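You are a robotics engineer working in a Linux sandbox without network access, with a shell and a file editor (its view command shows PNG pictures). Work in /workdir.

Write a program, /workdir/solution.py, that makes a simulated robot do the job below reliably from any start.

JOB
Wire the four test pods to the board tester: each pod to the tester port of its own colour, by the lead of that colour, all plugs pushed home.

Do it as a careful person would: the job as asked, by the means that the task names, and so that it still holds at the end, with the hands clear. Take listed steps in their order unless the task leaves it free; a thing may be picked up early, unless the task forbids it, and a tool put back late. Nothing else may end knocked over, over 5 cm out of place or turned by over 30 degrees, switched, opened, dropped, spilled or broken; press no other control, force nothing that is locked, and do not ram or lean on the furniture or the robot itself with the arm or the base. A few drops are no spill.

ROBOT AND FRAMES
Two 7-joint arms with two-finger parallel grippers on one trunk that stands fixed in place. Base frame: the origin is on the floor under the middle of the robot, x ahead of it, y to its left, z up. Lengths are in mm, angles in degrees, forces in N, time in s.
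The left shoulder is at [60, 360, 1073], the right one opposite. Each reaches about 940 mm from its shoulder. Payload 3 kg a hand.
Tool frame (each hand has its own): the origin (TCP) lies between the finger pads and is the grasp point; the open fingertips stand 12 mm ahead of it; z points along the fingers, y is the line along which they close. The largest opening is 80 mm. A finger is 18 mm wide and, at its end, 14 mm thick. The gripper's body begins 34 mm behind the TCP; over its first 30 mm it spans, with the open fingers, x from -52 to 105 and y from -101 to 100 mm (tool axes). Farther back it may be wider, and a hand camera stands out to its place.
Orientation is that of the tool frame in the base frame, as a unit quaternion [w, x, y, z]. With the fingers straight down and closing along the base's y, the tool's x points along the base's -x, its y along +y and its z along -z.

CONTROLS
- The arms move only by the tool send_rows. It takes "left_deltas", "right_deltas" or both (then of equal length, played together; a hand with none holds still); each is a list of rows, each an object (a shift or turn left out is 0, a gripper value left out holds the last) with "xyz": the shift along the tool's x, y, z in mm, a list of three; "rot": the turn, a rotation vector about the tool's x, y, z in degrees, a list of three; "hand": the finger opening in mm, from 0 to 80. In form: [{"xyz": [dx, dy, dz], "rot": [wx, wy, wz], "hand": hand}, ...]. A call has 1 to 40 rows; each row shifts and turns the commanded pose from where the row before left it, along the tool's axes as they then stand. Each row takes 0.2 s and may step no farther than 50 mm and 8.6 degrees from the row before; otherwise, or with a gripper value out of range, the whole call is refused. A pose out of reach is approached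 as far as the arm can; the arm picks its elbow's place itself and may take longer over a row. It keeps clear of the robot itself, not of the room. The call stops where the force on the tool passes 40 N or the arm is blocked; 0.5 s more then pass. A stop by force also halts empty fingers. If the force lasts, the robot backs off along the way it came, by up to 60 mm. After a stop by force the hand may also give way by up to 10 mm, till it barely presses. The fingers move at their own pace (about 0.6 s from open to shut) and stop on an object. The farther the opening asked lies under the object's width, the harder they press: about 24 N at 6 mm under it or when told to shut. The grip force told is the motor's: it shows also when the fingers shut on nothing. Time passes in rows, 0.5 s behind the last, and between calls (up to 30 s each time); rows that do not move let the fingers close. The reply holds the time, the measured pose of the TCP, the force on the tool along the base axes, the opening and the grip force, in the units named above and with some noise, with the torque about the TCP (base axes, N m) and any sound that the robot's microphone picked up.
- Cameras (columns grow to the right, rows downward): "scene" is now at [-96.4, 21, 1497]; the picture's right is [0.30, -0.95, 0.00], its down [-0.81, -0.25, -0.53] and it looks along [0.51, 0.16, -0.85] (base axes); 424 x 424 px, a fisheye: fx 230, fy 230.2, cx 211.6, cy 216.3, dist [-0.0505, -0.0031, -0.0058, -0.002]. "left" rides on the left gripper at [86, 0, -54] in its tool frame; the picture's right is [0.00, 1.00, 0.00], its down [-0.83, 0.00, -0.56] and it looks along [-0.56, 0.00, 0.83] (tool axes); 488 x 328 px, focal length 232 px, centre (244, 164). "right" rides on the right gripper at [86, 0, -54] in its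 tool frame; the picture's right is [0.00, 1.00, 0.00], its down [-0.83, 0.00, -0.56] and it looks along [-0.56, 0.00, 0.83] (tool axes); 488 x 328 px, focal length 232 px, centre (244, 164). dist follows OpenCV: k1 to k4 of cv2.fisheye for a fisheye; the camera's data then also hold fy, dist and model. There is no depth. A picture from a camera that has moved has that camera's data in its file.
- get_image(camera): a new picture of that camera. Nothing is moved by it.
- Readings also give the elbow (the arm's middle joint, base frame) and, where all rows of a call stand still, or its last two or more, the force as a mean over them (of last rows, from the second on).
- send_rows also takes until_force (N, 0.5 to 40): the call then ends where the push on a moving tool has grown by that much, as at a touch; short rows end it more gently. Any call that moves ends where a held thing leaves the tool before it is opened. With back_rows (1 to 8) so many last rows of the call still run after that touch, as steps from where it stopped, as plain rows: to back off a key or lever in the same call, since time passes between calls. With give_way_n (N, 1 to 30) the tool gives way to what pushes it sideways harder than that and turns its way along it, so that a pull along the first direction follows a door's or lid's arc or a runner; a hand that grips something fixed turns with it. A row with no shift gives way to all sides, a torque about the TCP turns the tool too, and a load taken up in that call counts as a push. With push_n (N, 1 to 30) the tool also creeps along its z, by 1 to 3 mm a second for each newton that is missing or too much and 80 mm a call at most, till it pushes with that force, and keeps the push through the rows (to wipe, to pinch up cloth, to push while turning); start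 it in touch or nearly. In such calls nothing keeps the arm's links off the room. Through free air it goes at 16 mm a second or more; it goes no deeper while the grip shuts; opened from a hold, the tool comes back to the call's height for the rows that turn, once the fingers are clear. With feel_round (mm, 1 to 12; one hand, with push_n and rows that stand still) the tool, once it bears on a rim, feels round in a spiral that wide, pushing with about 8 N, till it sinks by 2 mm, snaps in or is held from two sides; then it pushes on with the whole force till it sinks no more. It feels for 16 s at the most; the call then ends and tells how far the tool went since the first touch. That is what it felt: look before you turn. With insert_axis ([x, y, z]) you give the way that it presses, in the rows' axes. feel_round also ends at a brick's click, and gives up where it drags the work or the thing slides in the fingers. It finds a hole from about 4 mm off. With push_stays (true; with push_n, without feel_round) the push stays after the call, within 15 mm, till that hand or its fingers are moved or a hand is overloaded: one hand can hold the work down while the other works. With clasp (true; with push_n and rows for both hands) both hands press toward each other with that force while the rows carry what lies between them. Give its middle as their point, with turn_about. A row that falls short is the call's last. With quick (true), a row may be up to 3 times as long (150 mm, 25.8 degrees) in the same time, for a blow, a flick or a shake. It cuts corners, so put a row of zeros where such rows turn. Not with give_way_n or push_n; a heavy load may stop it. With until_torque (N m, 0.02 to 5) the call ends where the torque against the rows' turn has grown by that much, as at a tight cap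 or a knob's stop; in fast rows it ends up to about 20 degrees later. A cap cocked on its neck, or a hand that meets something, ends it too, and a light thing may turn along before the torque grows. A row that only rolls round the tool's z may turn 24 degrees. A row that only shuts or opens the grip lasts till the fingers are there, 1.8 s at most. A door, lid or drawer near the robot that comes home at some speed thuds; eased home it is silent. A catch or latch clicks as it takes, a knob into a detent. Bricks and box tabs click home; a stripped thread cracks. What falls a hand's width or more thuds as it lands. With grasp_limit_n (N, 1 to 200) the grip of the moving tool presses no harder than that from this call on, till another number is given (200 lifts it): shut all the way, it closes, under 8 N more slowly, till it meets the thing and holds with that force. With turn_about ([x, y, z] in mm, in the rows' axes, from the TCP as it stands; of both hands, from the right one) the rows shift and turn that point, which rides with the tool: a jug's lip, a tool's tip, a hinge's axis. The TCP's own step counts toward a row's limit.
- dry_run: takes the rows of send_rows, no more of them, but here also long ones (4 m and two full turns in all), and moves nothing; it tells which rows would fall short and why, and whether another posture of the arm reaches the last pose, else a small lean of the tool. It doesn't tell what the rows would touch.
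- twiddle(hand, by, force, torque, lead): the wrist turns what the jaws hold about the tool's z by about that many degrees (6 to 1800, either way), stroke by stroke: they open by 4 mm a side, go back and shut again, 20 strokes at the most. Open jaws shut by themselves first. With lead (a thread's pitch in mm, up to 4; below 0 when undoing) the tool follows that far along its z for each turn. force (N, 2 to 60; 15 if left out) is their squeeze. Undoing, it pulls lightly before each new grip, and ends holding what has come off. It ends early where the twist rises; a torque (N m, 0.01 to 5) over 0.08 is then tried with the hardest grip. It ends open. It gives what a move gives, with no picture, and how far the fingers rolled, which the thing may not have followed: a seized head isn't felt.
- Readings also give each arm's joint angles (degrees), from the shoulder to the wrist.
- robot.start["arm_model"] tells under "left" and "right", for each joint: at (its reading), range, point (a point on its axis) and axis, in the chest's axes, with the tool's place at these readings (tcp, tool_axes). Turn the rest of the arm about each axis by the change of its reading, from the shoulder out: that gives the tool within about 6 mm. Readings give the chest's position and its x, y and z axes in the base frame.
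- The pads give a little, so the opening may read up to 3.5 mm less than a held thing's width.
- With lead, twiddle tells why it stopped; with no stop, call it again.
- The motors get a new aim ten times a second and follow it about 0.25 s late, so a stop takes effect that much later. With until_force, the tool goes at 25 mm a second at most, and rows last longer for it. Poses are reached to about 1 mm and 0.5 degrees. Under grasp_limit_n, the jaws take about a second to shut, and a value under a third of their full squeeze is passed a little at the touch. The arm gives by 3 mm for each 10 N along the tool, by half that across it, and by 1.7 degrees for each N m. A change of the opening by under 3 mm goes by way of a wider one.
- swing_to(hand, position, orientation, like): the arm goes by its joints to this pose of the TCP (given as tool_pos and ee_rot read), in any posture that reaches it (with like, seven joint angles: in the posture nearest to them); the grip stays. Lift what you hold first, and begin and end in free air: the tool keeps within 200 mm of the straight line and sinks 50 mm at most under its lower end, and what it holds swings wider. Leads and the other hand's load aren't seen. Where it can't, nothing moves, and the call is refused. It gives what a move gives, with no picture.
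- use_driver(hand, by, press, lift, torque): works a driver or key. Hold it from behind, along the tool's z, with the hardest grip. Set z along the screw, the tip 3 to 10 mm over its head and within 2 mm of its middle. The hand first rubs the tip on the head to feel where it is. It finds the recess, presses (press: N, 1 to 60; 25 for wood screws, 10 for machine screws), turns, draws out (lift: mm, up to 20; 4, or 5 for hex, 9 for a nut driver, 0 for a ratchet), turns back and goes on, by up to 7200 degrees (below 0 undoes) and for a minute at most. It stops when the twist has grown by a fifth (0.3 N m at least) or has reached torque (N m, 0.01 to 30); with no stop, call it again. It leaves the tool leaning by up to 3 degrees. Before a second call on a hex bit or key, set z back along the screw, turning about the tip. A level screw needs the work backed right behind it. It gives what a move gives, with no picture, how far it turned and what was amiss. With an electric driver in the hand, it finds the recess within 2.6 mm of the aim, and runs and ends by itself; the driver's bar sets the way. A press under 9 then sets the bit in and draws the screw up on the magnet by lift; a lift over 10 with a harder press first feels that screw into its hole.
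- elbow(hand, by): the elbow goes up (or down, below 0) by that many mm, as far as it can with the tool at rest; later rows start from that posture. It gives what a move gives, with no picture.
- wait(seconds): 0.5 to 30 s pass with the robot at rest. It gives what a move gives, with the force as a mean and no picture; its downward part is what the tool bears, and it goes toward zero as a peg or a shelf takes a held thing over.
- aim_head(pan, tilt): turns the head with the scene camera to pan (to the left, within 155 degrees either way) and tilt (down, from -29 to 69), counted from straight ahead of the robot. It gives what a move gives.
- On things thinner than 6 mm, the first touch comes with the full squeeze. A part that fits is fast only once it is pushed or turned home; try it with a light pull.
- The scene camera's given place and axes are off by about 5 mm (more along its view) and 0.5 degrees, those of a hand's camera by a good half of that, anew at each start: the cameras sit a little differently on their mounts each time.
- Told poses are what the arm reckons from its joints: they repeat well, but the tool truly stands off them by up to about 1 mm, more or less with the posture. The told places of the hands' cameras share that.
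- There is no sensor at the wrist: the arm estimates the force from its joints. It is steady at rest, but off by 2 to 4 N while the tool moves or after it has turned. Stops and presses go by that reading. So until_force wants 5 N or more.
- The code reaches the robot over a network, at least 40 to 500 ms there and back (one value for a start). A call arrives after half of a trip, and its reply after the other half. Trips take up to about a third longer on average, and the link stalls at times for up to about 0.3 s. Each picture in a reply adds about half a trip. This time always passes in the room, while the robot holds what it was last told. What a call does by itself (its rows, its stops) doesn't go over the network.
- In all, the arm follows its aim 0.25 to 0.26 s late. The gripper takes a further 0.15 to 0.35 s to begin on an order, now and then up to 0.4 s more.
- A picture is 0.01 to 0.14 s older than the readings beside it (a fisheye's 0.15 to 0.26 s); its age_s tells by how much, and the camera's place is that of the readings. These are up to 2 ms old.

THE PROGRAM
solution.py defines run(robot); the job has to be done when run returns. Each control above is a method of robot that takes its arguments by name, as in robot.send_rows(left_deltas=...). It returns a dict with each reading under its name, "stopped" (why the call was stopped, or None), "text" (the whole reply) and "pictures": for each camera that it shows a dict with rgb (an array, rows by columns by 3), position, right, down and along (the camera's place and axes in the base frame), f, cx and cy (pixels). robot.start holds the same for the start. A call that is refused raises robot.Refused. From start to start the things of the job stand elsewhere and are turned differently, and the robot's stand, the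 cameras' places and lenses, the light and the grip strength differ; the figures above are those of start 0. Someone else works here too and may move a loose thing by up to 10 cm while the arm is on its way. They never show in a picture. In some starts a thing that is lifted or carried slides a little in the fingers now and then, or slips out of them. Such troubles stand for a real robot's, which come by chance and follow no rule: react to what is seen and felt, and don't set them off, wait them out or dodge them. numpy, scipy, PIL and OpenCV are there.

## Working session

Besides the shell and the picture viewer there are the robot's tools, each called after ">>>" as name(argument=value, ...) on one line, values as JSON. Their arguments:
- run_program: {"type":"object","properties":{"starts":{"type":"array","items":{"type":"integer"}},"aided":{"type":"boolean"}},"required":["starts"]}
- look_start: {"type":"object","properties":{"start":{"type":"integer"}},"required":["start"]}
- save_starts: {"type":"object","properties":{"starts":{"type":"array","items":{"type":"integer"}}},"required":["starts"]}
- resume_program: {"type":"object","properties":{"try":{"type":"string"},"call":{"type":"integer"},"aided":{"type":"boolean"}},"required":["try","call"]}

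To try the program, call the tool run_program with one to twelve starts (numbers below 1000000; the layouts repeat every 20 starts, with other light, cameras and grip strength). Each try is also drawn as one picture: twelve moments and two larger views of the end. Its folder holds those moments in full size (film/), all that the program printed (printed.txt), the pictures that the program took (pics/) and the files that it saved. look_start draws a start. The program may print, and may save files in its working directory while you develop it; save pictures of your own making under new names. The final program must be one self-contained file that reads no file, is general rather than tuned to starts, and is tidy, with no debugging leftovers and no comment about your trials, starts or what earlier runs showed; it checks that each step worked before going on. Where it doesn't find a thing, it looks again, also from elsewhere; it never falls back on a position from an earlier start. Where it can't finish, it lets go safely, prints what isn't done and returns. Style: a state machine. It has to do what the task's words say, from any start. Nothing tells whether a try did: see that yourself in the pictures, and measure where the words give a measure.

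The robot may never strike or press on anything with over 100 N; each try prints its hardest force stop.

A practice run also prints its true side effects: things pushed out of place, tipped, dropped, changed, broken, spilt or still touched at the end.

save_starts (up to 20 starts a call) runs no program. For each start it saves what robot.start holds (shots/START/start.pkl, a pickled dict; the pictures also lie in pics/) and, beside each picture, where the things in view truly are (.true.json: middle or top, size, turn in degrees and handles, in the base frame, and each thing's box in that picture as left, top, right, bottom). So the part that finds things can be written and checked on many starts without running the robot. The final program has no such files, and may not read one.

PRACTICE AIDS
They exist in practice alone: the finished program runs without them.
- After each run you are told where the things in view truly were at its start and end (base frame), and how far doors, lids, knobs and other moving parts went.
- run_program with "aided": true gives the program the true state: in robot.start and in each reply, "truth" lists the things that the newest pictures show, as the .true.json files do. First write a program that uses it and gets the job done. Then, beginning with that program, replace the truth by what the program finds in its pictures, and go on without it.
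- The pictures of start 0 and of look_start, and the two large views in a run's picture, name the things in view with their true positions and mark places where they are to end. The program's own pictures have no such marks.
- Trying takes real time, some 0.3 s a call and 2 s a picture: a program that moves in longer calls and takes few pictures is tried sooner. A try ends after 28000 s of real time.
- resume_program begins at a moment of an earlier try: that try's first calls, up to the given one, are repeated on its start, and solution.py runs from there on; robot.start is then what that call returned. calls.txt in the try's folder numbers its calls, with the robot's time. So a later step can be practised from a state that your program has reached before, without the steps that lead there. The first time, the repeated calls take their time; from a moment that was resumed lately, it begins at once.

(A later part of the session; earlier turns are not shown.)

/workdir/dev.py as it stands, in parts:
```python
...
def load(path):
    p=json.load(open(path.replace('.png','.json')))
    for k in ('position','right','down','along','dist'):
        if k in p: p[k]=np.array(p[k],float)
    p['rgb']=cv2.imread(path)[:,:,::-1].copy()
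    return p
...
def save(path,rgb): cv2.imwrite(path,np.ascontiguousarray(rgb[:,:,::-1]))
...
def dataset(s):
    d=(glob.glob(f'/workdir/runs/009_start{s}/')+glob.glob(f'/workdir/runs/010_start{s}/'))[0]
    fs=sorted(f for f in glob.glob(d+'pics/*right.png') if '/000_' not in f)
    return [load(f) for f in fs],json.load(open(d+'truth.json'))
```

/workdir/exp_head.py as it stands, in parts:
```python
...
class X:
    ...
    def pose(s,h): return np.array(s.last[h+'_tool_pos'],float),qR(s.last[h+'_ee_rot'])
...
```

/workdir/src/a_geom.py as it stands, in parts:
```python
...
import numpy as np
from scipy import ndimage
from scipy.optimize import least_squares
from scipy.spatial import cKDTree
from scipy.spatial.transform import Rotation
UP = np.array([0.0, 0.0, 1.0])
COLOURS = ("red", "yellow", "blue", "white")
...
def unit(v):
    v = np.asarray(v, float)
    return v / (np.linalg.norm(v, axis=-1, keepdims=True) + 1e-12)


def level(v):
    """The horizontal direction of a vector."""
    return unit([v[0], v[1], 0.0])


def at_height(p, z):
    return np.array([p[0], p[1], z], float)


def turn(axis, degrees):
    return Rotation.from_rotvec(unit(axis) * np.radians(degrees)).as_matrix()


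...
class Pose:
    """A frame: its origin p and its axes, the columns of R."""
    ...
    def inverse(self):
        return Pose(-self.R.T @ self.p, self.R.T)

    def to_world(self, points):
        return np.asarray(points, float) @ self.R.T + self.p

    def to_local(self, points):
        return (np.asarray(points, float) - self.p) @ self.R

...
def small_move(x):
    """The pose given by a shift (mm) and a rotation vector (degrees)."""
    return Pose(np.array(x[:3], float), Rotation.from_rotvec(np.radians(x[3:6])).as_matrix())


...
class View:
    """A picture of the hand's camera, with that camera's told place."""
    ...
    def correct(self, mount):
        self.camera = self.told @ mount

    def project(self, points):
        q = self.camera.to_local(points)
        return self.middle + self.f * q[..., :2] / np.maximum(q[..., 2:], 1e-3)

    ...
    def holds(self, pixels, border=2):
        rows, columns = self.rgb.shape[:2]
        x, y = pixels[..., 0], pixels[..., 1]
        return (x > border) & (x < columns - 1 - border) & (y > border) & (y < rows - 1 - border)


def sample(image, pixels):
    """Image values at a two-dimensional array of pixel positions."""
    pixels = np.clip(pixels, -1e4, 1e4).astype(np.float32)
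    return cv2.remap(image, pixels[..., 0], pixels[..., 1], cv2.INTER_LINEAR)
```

View /workdir/v/a.png

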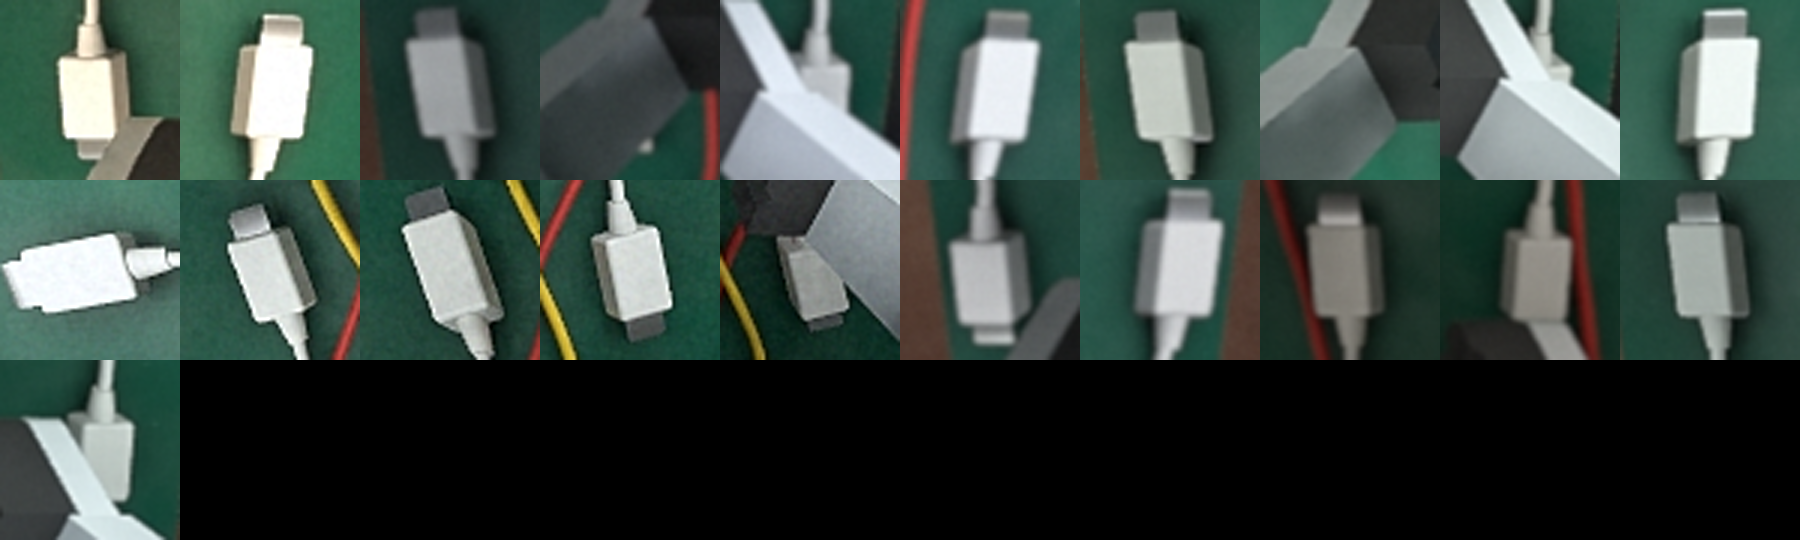

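```bash
cd /workdir; cat > src/c_plug.py <<'E'


# ---------------------------------------------------------------- shapes

@dataclass
class Box:
    pose: Pose
    half: np.ndarray

    @staticmethod
    def between(frame, low, high):
        low, high = np.array(low, float), np.array(high, float)
        return Box(frame @ Pose((low + high) / 2, np.eye(3)), abs(high - low) / 2)

    def distance(self, points):
        """The distance of points from the box, below 0 inside it."""
        q = abs(self.pose.to_local(points)) - self.half
        return np.linalg.norm(np.maximum(q, 0), axis=-1) + np.minimum(q.max(axis=-1), 0)

    def hides(self, eye, points):
        """Whether the box stands between the eye and each point."""
        start = self.pose.to_local(eye)
        way = self.pose.to_local(points) - start + 1e-9
        a, b = (-self.half - start) / way, (self.half - start) / way
        enter, leave = np.minimum(a, b).max(axis=-1), np.maximum(a, b).min(axis=-1)
        return (enter < leave) & (enter < 1) & (leave > 0)

    def skin(self, step):
        """Points on the surface."""
        grids = [np.linspace(-h, h, int(np.ceil(2 * h / step)) + 1) for h in self.half]
        q = np.stack(np.meshgrid(*grids), axis=-1).reshape(-1, 3)
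        return self.pose.to_world(q[(abs(q) >= self.half - 1e-6).any(axis=1)])


ORIGIN = Pose(np.zeros(3), np.eye(3))

# A plug's frame lies in the middle of its body: x toward the tip, y across its width.
BODY = np.array([14.0, 8.5, 5.5])
ROUNDING = 1.2
TIP = Box.between(ORIGIN, (14.0, -6.0, -2.25), (23.0, 6.0, 2.25))
TIP_END = np.array([23.0, 0.0, 0.0])
TAIL_END = np.array([-24.0, 0.0, 0.0])
SLEEVE_RADII = (3.9, 2.8)


def finger_boxes(tool, opening):
    """The fingers as a camera sees them."""
    boxes = []
    for side in (-1, 1):
        inner = opening / 2 + 0.8
        for near, far, reach, z0, z1 in ((0, 15, 10.5, -10.5, 10.5), (5, 21, 12, -20, -9), (9, 27, 13, -40, -20)):
            boxes.append(Box.between(tool, (-reach, side * (inner + near), z0), (reach, side * (inner + far), z1)))
    return boxes


def visible(view, points):
    free = view.holds(view.project(points)) & (view.camera.to_local(points)[..., 2] > 10)
    for box in finger_boxes(view.tool, view.opening):
        free &= ~box.hides(view.camera.p, points)
    return free


# ---------------------------------------------------------------- colours

def ramp(x, low, high):
    return np.clip((x - low) / (high - low), 0.0, 1.0)


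def likeness(rgb, colour):
    """From 0 to 1, how well white-balanced pixels fit a colour, whatever their brightness."""
    r, g, b = np.moveaxis(np.log(rgb + 8.0), -1, 0)
    if colour == "red":
        return ramp(r - np.maximum(g, b), 0.15, 0.45) * ramp(g - b, 0.45, 0.25)
    if colour == "yellow":
        return ramp(np.minimum(r, g) - b, 0.15, 0.4) * ramp(r - g, -0.2, -0.08) * ramp(r - g, 0.55, 0.35)
    if colour == "blue":
        return ramp(b - g, 0.03, 0.25) * ramp(b - r, 0.15, 0.4)
    return ramp(g - r, 0.3, 0.14) * ramp(r - g, 0.25, 0.12) * ramp(abs(b - (r + g) / 2), 0.32, 0.18)


def surround(view, place, axes):
    """The colour of the patch round a socket."""
    offsets = np.array([[x, y, 0.0] for x in (-10, -5, 0, 5, 10) for y in (-9, 9)]) @ axes.T
    if not visible(view, place + offsets).all() or unit(view.camera.p - place)[2] < 0.5:
        return None
    return np.median(sample(view.rgb, view.project(place + offsets)[None])[0], axis=0)


def read_colours(views, rig):
    """The colour of each socket, and the gains that make the white ones neutral."""
    patches = []
    for place in rig.to_world(SOCKETS):
        seen = [c for c in (surround(view, place, rig.R) for view in views) if c is not None]
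        if not seen:
            return None, None
        seen.sort(key=lambda c: c.min())
        patches.append(np.median(seen[:max(1, len(seen) // 2)], axis=0))
    patches = np.array(patches)
    white = patches[np.argsort(patches.max(axis=1) / (patches.min(axis=1) + 8))[:2]].mean(axis=0)
    gains = (white.mean() / white).astype(np.float32)
    names = [max(COLOURS, key=lambda colour: likeness(patch * gains, colour)) for patch in patches]
    on_tester = abs(SOCKETS[:, 0]) < 100
    for group in (on_tester, ~on_tester):
        if sorted(np.array(names)[group]) != sorted(COLOURS):
            return None, None
    return names, gains


# ---------------------------------------------------------------- a plug's pose

def box_edges(half, rounding, eye):
    """Points on the edges of a rounded box that face the eye (in the box's frame).
    Yields them with the edge's direction, the outward direction and whether it is outline."""
    for axis in range(3):
        i, j = (axis + 1) % 3, (axis + 2) % 3
        length = half[axis] - rounding - 0.8
        for si, sj in itertools.product((-1, 1), repeat=2):
            facing = (si * eye[i] > half[i] - rounding, sj * eye[j] > half[j] - rounding)
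            if not any(facing):
                continue
            points = np.zeros((max(2, int(length)), 3))
            points[:, axis] = np.linspace(-length, length, len(points))
            points[:, i], points[:, j] = si * (half[i] - rounding), sj * (half[j] - rounding)
            along, out = np.eye(3)[axis], unit(si * np.eye(3)[i] + sj * np.eye(3)[j])
            if not all(facing):
                side = unit(np.cross(along, eye - points[0]))
                out = side * np.sign(side @ out)
            yield points + rounding * out, along, out, not all(facing)


def plug_edges(eye):
    """The edge points of a plug that an eye (in the plug's frame) sees: places, directions,
    outward directions and kinds (0: coloured outline, 1: fold in the body, 2: metal tip)."""
    body, core = Box(ORIGIN, BODY + 0.3), Box.between(ORIGIN, (-24, -4.2, -4.2), (-14.5, 4.2, 4.2))
    blade = Box(TIP.pose, TIP.half + [-0.4, 0.8, 0.8])
    parts = []
    for points, along, out, outline in box_edges(BODY, ROUNDING, eye):
        beyond = points + 60 * unit(points - eye)
        keep = ~core.hides(eye, beyond) & ~blade.hides(eye, points)
        parts.append((points[keep], along, out, 0 if outline else 1))
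    for points, along, out, outline in box_edges(TIP.half, 0.3, eye - TIP.pose.p):
        points = points + TIP.pose.p
        if outline:
            parts.append((points[~body.hides(eye, points) & (points[:, 0] > 15)], along, out, 2))
    for sign in (-1, 1):
        out = sign * unit(np.cross([1.0, 0, 0], eye))
        share = np.linspace(0.2, 0.9, 4)[:, None]
        points = [-BODY[0], 0, 0] + share * [-10.0, 0, 0] + out * (SLEEVE_RADII[0] + share * np.diff(SLEEVE_RADII))
        parts.append((points[~body.hides(eye, points + 60 * unit(points - eye))], np.array([1.0, 0, 0]), out, 0))
    counts = [len(part[0]) for part in parts]
    return (np.concatenate([part[0] for part in parts]),
            *(np.repeat([part[k] for part in parts], counts, axis=0) for k in (1, 2, 3)))


EDGE_STEPS = np.arange(-12.0, 12.01, 0.25)


def edge_evidence(view, plug, colour):
    """For the plug's edge points in one view: how strongly an edge shows at each step along
    their normals, and how a small move of the plug shifts them along these normals."""
    points, along, out, kinds = plug_edges(plug.to_local(view.camera.p))
    keep = visible(view, plug.to_world(points))
    if keep.sum() < 8:
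        return None
    points, along, out, kinds = points[keep], along[keep], out[keep], kinds[keep]
    pixels = view.project(plug.to_world(points))
    tangent = view.project(plug.to_world(points + along)) - pixels
    normal = unit(tangent[:, ::-1] * [1, -1])
    normal *= np.where(((view.project(plug.to_world(points + out)) - pixels) * normal).sum(1) < 0, -1, 1)[:, None]
    line = pixels[:, None] + EDGE_STEPS[None, :, None] * normal[:, None]
    rgb = np.mean([sample(view.rgb, line + k * tangent[:, None]) for k in (-0.7, 0, 0.7)], axis=0)
    rgb = ndimage.gaussian_filter1d(rgb, 2.0, axis=1)
    strength = np.linalg.norm(np.gradient(rgb, axis=1), axis=2) * 4
    own = likeness(rgb, colour)
    inside, outside = (ndimage.shift(own, (0, k), order=0, mode="nearest") for k in (7, -7))
    gate = np.where(kinds[:, None] == 0, (0.1 + 0.9 * inside) * (1 - 0.75 * outside),
                    np.where(kinds[:, None] == 1, 0.5 * inside * outside, 0.6))
    scale = 0.08 * (np.median(rgb[kinds == 0, len(EDGE_STEPS) // 2 - 8].max(axis=1)) if (kinds == 0).any() else 100) + 2
    peaks = strength >= ndimage.maximum_filter1d(strength, 3, axis=1)
    evidence = np.where(peaks, gate * strength ** 2 / (strength ** 2 + scale ** 2), 0.0)
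    slopes = np.stack([((view.project((plug @ small_move(0.1 * step)).to_world(points)) - pixels) * normal).sum(1) / 0.1
                       for step in np.eye(6)], axis=1)
    return evidence, slopes, kinds, view.f / np.linalg.norm(plug.p - view.camera.p)


def fit_plug(views, guess, colour, slack, reach=3.0):
    """Draws the plug's model onto the edges in the views, starting within `reach` of them.
    `slack` tells how far it may stray from the guess: along, then about its own axes.
    Returns the pose and the share of its outline that was found."""
    plug, found = guess, 0.0
    for width in (reach, reach * 0.7, reach * 0.5, reach * 0.35, 0.6, 0.4, 0.3):
        offset = guess.inverse() @ plug
        strayed = np.concatenate([offset.p, np.degrees(Rotation.from_matrix(offset.R).as_rotvec())])
        rows, aims, outline = [np.diag(1 / np.array(slack, float))], [-strayed / slack], []
        for view in views:
            result = edge_evidence(view, plug, colour)
            if result is None:
                continue
            evidence, slopes, kinds, pixels_per_mm = result
            sigma = max(width * pixels_per_mm, 0.7)
            weights = evidence * np.exp(-0.5 * (EDGE_STEPS / sigma) ** 2)
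            total = weights.sum(axis=1)
            trust = np.sqrt(np.minimum(total, 1.0)) / (1.5 * sigma)
            rows.append(slopes * trust[:, None])
            aims.append(weights @ EDGE_STEPS / (total + 1e-9) * trust)
            outline.append(np.minimum(total / np.where(kinds == 2, 0.6, 1.0), 1.0)[kinds != 1])
        if not outline:
            return guess, 0.0
        plug = plug @ small_move(np.linalg.lstsq(np.vstack(rows), np.concatenate(aims), rcond=None)[0])
        found = float(np.concatenate(outline).mean())
    return plug, found


def lying(place, heading, on_edge=False):
    """The pose of a plug that lies on the bench at `place`, flat or on its narrow side."""
    axes = np.stack([heading, np.cross(UP, heading), UP], axis=1)
    return Pose(place + UP * BODY[1 if on_edge else 2], axes @ turn([1, 0, 0], 90 if on_edge else 0))
E
cat > src/d_bench.py <<'E'


# ---------------------------------------------------------------- the bench from above

class Plan:
    """The bench round the rig as seen from above, put together from several views."""
    STEP = 1.25
    X, Y = np.arange(-380.0, 480.0, STEP), np.arange(-280.0, 120.0, STEP)

    def __init__(self, views, rig, height):
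        local = np.stack([*np.meshgrid(self.X, self.Y), np.full((len(self.Y), len(self.X)), height)], axis=-1)
        self.points = rig.to_world(local)
        self.on_rig = (abs(local[..., 0]) < PLATE[0] + 3) & (local[..., 1] > PLATE[1] - 1)
        self.rgb = np.zeros(local.shape, np.float32)
        nearest = np.full(local.shape[:2], np.inf)
        for view in views:
            distance = np.linalg.norm(self.points - view.camera.p, axis=-1)
            coarse = visible(view, self.points[::4, ::4]).astype(np.uint8)
            free = cv2.resize(cv2.erode(coarse, np.ones((3, 3))), distance.shape[::-1], interpolation=cv2.INTER_NEAREST) > 0
            better = free & (distance < nearest)
            self.rgb[better] = sample(view.rgb, view.project(self.points))[better]
            nearest[better] = distance[better]
        self.seen = np.isfinite(nearest)
        self.maps = {colour: self.colour_map(colour) for colour in COLOURS}

    def colour_map(self, colour):
        rgb = cv2.GaussianBlur(self.rgb, (0, 0), 0.6)
        score = likeness(rgb, colour)
        if colour == "white":
            red = np.where(self.seen, rgb[..., 0], 255)
            ground = cv2.morphologyEx(red, cv2.MORPH_OPEN, np.ones((27, 27), np.uint8))
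            score = score * ramp((red + 8) / (ground + 8), 1.2, 1.6)
        return score * (self.seen & ~self.on_rig)

    def cell(self, point):
        return np.unravel_index(np.linalg.norm(self.points[..., :2] - point[:2], axis=-1).argmin(), self.seen.shape)

    def lumps(self, colour):
        """Places and directions of patches of a colour that are about as big as a plug."""
        mask = (self.maps[colour] > 0.45).astype(np.uint8)
        disc = cv2.getStructuringElement(cv2.MORPH_ELLIPSE, (7, 7))
        labels, count = ndimage.label(cv2.morphologyEx(mask, cv2.MORPH_OPEN, disc))
        for label in range(1, count + 1):
            points = self.points[labels == label]
            if 150 < len(points) * self.STEP ** 2 < 1500:
                middle = points.mean(axis=0)
                yield middle, level(np.linalg.svd(points - middle, full_matrices=False)[2][0])

    def trace(self, colour, start, end):
        """The cells along a lead's cable between two points."""
        cost = (1.0 + 30.0 * (1 - self.maps[colour]) ** 2).ravel()
        index = np.arange(cost.size).reshape(self.seen.shape)
        pairs = [(index[:, :-1], index[:, 1:], 1.0), (index[:-1], index[1:], 1.0),
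                 (index[:-1, :-1], index[1:, 1:], 1.41), (index[:-1, 1:], index[1:, :-1], 1.41)]
        a, b = (np.concatenate([pair[k].ravel() for pair in pairs]) for k in (0, 1))
        length = np.concatenate([np.full(pair[0].size, pair[2]) for pair in pairs])
        graph = sparse.csr_matrix((length * (cost[a] + cost[b]), (a, b)), shape=(cost.size, cost.size))
        before = csgraph.dijkstra(graph, directed=False, indices=index[self.cell(start)], return_predecessors=True)[1]
        path = [index[self.cell(end)]]
        while before[path[-1]] >= 0:
            path.append(before[path[-1]])
        return np.unravel_index(path, self.seen.shape)


PLATE = (226.0, -19.0)
ON_BENCH = (8.0, 8.0, 1.5, 6.0, 5.0, 25.0)


def colour_share(views, plug, colour):
    """How much of the plug's body and sleeve shows the colour."""
    inner = [[x, y, 0.0] for x in (-10, -3, 3, 10) for y in (-3, 3)] + [[x, 0.0, 0.0] for x in (-17, -19, -21, -23)]
    points, shares = plug.to_world(inner), []
    for view in views:
        keep = visible(view, points)
        if keep.any():
            shares.append(likeness(sample(view.rgb, view.project(points[keep])[None])[0], colour))
    return float(np.concatenate(shares).mean()) if shares else 0.0


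def best_plug(views, place, direction, colour, bench):
    """The plug that best explains a coloured patch, and how well it does."""
    best = (None, 0.0)
    for heading, on_edge in itertools.product((direction, -direction), (False, True)):
        guess = lying(at_height(place, bench), heading, on_edge)
        plug, found = fit_plug(views, guess, colour, ON_BENCH)
        score = found * colour_share(views, plug, colour) * (0.92 if on_edge else 1.0)
        if score > best[1]:
            best = (plug, score)
    return best


def find_plugs(views, plan, colour, bench, wanted):
    """The loose plugs of one colour, at most as many as wanted."""
    found = []
    for place, direction in plan.lumps(colour):
        near = sorted((view for view in views if visible(view, place)), key=lambda view: np.linalg.norm(view.camera.p - place))
        plug, score = best_plug(near[:3], place, direction, colour, bench)
        if score > 0.0:
            found.append((score, plug))
    found.sort(key=lambda item: -item[0])
    return found
E
sed -i 's/^from scipy import ndimage/from scipy import ndimage, sparse/; s/^from scipy.spatial import cKDTree/from scipy.sparse import csgraph\nfrom scipy.spatial import cKDTree/' src/a_geom.py
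cat > tlib.py <<'E'
import time,sys
from dev import *
exec(''.join(open(f).read() for f in sorted(glob.glob('/workdir/src/[a-d]_*.py'))))
cal=pickle.load(open('/workdir/cal.pkl','rb'))
AL=unit([-.5627,0,.8266]); CAMT=Pose(np.array([86,0,-54.]),np.stack([[0,1,0],np.cross(AL,[0,1,0]),AL],1))
def views(s):
    ps,t=dataset(s); vs=[View(p) for p in ps]
    for v in vs: v.correct(Pose(*cal[s][2:])); v.tool=v.told@CAMT.inverse()
    rig=Pose(*cal[s][:2]); names,g=read_colours(vs,rig)
    for v in vs: v.rgb*=g
    T={}
    for tt in t['truth']:
        for q in tt:
            if 'plug' in q['name']: T[(q['name'].split()[0],tuple(q['centre']))]=q
    return vs,rig,names,g,T
def ypr(P):
    x=P.R[:,0]; return np.degrees([np.arctan2(x[1],x[0]),np.arcsin(x[2]),np.arctan2(P.R[2,1],P.R[2,2])]).round(0)
E
cat > t_plug.py <<'E'
from tlib import *
E=[];ims=[]
for s in range(20):
    vs,rig,names,g,T=views(s); t0=time.time()
    use=[vs[k] for k in (2,3,4,5)]
    plan=Plan(use,rig,7.0); msg=''; sc=[]
    for c in COLOURS:
        f=find_plugs(use,plan,c,rig.p[2],2); tr=[(np.array(k[1]),q) for k,q in T.items() if k[0]==c]
        if len(f)<2: msg+=f' {c} only {len(f)}'
        for i,(score,P) in enumerate(f):
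            C,q=min(tr,key=lambda a:np.linalg.norm(a[0]-P.p)); e=P.to_world([-.5,0,0])-C
            if i>=2 or np.linalg.norm(e)>6: msg+=f' [{c} #{i} {score:.2f} at {rig.to_local(P.p).round()}]'; continue
            o=max(tr,key=lambda a:np.linalg.norm(a[0]-P.p))[0]; a=ypr(P); sc.append(score)
            dy=(a[0]-q['yaw']-90+90)%180-90; E.append([*(e@P.R),dy,abs(a[1])-abs(q['tilt']-90)])
            if P.R[:,0]@(C-o)<0 or abs(a[2])>6 or abs(dy)>3 or abs(E[-1][4])>3 or np.linalg.norm(e)>2.2: msg+=f' <{c} {score:.2f} e{(e@P.R).round(1)} ypr{a} true {q["tilt"]} dy{dy} flip={P.R[:,0]@(C-o)<0}>'
    print(s,''.join(n[0] for n in names),g.round(2),'min %.2f'%min(sc),'%.1fs'%(time.time()-t0),msg)
    if s in (0,3,5,12,15,9): ims.append(np.hstack([plan.rgb.clip(0,255),255*np.stack([plan.maps['red']+plan.maps['yellow']+plan.maps['white'],plan.maps['yellow']+plan.maps['white'],plan.maps['blue']+plan.maps['white']],-1).clip(0,1)])[::-1][60:].astype(np.uint8))
print(np.mean(E,0).round(2),np.std(E,0).round(2))
save('v/a.png',np.vstack(ims[:4]))
E
python3 t_plug.py
```

```text
0 rybrwybw [1. 1. 1.] min 0.51 2.5s  [red #2 0.04 at [-283. -150.    5.]] [yellow #2 0.09 at [-282. -156.    6.]] [yellow #3 0.02 at [-292.   31.    7.]] [yellow #4 0.01 at [-297.  -27.    5.]] <white 0.67 e[-1.4  1.4  1. ] ypr[-46.  -2.   0.] true 90 dy0.0 flip=False> [white #2 0.04 at [-102.  -63.    3.]]
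1 rybrwybw [1.02 0.99 0.99] min 0.51 2.4s  <red 0.55 e[-0.   0.2 -3.3] ypr[-49.  -0.  -0.] true 93 dy3.0 flip=False> [red #2 0.03 at [-294.  -81.    6.]] [red #3 0.02 at [-283.   59.    6.]] [red #4 0.02 at [-284.  112.    5.]] [red #5 0.01 at [-311.   42.    5.]] [red #6 0.01 at [-317.   28.    5.]] [red #7 0.01 at [-315.    8.    6.]]
2 rybrwybw [0.97 0.99 1.04] min 0.62 1.9s 
3 rybrwybw [1.02 1.   0.98] min 0.41 1.9s  <red 0.65 e[-1.9  1.5  0.1] ypr[-58.  -2.   3.] true 90 dy0.0 flip=False> [red #2 0.03 at [-288. -146.    9.]] [red #3 0.01 at [-309.  -30.    6.]] [blue #2 0.05 at [-326.  105.    6.]]
4 rybrwybw [0.97 1.   1.03] min 0.61 1.9s  <red 0.84 e[-2.2  0.1  0.8] ypr[136.  -0.   1.] true 90 dy0.0 flip=False> [red #2 0.06 at [-287. -153.    5.]] [red #3 0.04 at [-338.  -76.    8.]] <yellow 0.74 e[-2.8 -0.5  0.4] ypr[137.   1.  -3.] true 90 dy-1.0 flip=False> [blue #2 0.18 at [-319.  102.    6.]] [blue #3 0.04 at [-271.  111.    9.]] <white 0.85 e[-2.3 -0.1  0.8] ypr[135.   0.   2.] true 90 dy1.0 flip=False>
5 rybrwybw [1.03 0.99 0.98] min 0.54 1.8s  <red 0.69 e[-1.1 -1.3 -0.1] ypr[-46.  -4.  -0.] true 90 dy0.0 flip=False> [red #2 0.02 at [-325.  -46.    5.]] [red #3 0.01 at [-288. -148.    6.]] <white 0.77 e[-2.2 -0.8  0.4] ypr[-43.  -2.  -1.] true 90 dy0.0 flip=False>
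6 rybrwybw [0.99 0.99 1.02] min 0.70 2.1s  [red #2 0.05 at [-336.  -75.    6.]] [red #3 0.03 at [-285. -140.    5.]] [red #4 0.03 at [-285.  -55.    5.]] [red #5 0.02 at [-324.  -47.    5.]]
7 rybrwybw [1. 1. 1.] min 0.70 1.5s  <red 0.77 e[ 1.2 -0.9 -0.1] ypr[113.  -2.  12.] true 89 dy1.0 flip=False>
8 rybrwybw [0.98 1.   1.02] min 0.62 3.1s  <red 0.67 e[ 1.   0.2 -0. ] ypr[-46.  -4.  -1.] true 90 dy-1.0 flip=False> [red #2 0.06 at [-284.  110.    6.]] [red #3 0.04 at [-281.   26.    6.]] [red #4 0.03 at [-281.   -8.    5.]] [red #5 0.03 at [-281.   83.    6.]] [red #6 0.03 at [-294.  -82.    5.]] [red #7 0.02 at [-286.   65.    6.]] [red #8 0.02 at [-322. -105.    6.]] [red #9 0.02 at [-284.  -56.    5.]] [red #10 0.01 at [-311.   43.    6.]] [red #11 0.01 at [-323.   61.    5.]] [red #12 0.01 at [-317.   10.    5.]]
9 rybrwybw [1.02 1.   0.99] min 0.64 2.2s  [red #2 0.09 at [-282.   81.    5.]] [red #3 0.05 at [-295.  -84.    5.]] [red #4 0.05 at [-283.   27.    8.]] [red #5 0.03 at [-280.   -1.    6.]] [red #6 0.03 at [-307. -113.    8.]] [red #7 0.03 at [-330.  -93.    6.]]
10 rybrwybw [0.99 0.98 1.03] min 0.63 2.4s  [red #2 0.07 at [-282.   29.    6.]] [red #3 0.06 at [-281. -147.    5.]] [red #4 0.04 at [-281. -100.    6.]] [red #5 0.04 at [-294.  -81.    5.]] [red #6 0.04 at [-287.  -56.    5.]] [red #7 0.02 at [-317. -103.    6.]]
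11 rybrwybw [0.99 0.99 1.01] min 0.55 1.5s  [red #2 0.04 at [-283. -139.    8.]]
12 rybrwybw [1.01 1.   0.99] min 0.45 1.6s  <red 0.64 e[ 0.4 -0.8 -0.9] ypr[-42.  -4.  -1.] true 90 dy0.0 flip=False> [red #2 0.03 at [-284. -148.    5.]] [red #3 0.01 at [-355.  113.   10.]]
13 rybrwybw [0.98 1.   1.02] min 0.57 1.8s  [red #2 0.02 at [-358.  109.    7.]]
14 rybrwybw [0.97 0.98 1.05] min 0.53 1.7s  [red #2 0.05 at [-282. -152.    5.]] <blue 0.53 e[ 0.3 -0.5 -0.5] ypr[-43.  -4.   1.] true 90 dy1.0 flip=False>
15 rybrwybw [0.97 0.99 1.04] min 0.48 1.6s  <blue 0.49 e[-0.1 -0.5 -0.1] ypr[-43.  -4.   2.] true 90 dy1.0 flip=False> <white 0.71 e[0.2 1.1 1.3] ypr[134.   0.  -7.] true 90 dy-1.0 flip=False> [white #2 0.33 at [ -60. -153.    5.]]
16 rybrwybw [0.97 1.   1.03] min 0.67 2.1s  [red #2 0.11 at [-284.  109.    6.]] [red #3 0.06 at [-282. -146.    5.]] [red #4 0.06 at [-282.  -18.    5.]] [red #5 0.02 at [-321.  -49.    5.]]
17 rybrwybw [0.99 1.   1.02] min 0.62 2.0s  <red 0.67 e[-1.3  0.5 -0.5] ypr[-43.  -5.   1.] true 90 dy0.0 flip=False> [red #2 0.03 at [-289. -148.    6.]] [red #3 0.02 at [-282. -178.    6.]] [blue #2 0.16 at [-319.  102.    5.]]
18 rybrwybw [1.03 0.98 0.99] min 0.59 2.5s  [red #2 0.05 at [-283.   98.    5.]] [red #3 0.04 at [-282.   49.    5.]] [red #4 0.04 at [-281.  -12.    5.]] [red #5 0.03 at [-286. -143.    5.]] [red #6 0.02 at [-290.  -59.    5.]] [red #7 0.01 at [-307. -115.    7.]]
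19 rybrwybw [1.01 0.99 1.  ] min 0.49 1.9s  [red #2 0.03 at [-357.  115.    5.]] <yellow 0.60 e[-2.2  0.6 -0.1] ypr[-43.  -3.   5.] true 90 dy1.0 flip=False> <yellow 0.49 e[-0.1 -0.2 -2.7] ypr[125.   2.   2.] true 94 dy1.0 flip=False> <white 0.69 e[-2.7  0.7  0.7] ypr[-43.  -2.   1.] true 90 dy-1.0 flip=False>
[-0.38 -0.04  0.14  0.1   1.44] [0.9  0.68 0.64 0.76 1.28]
```

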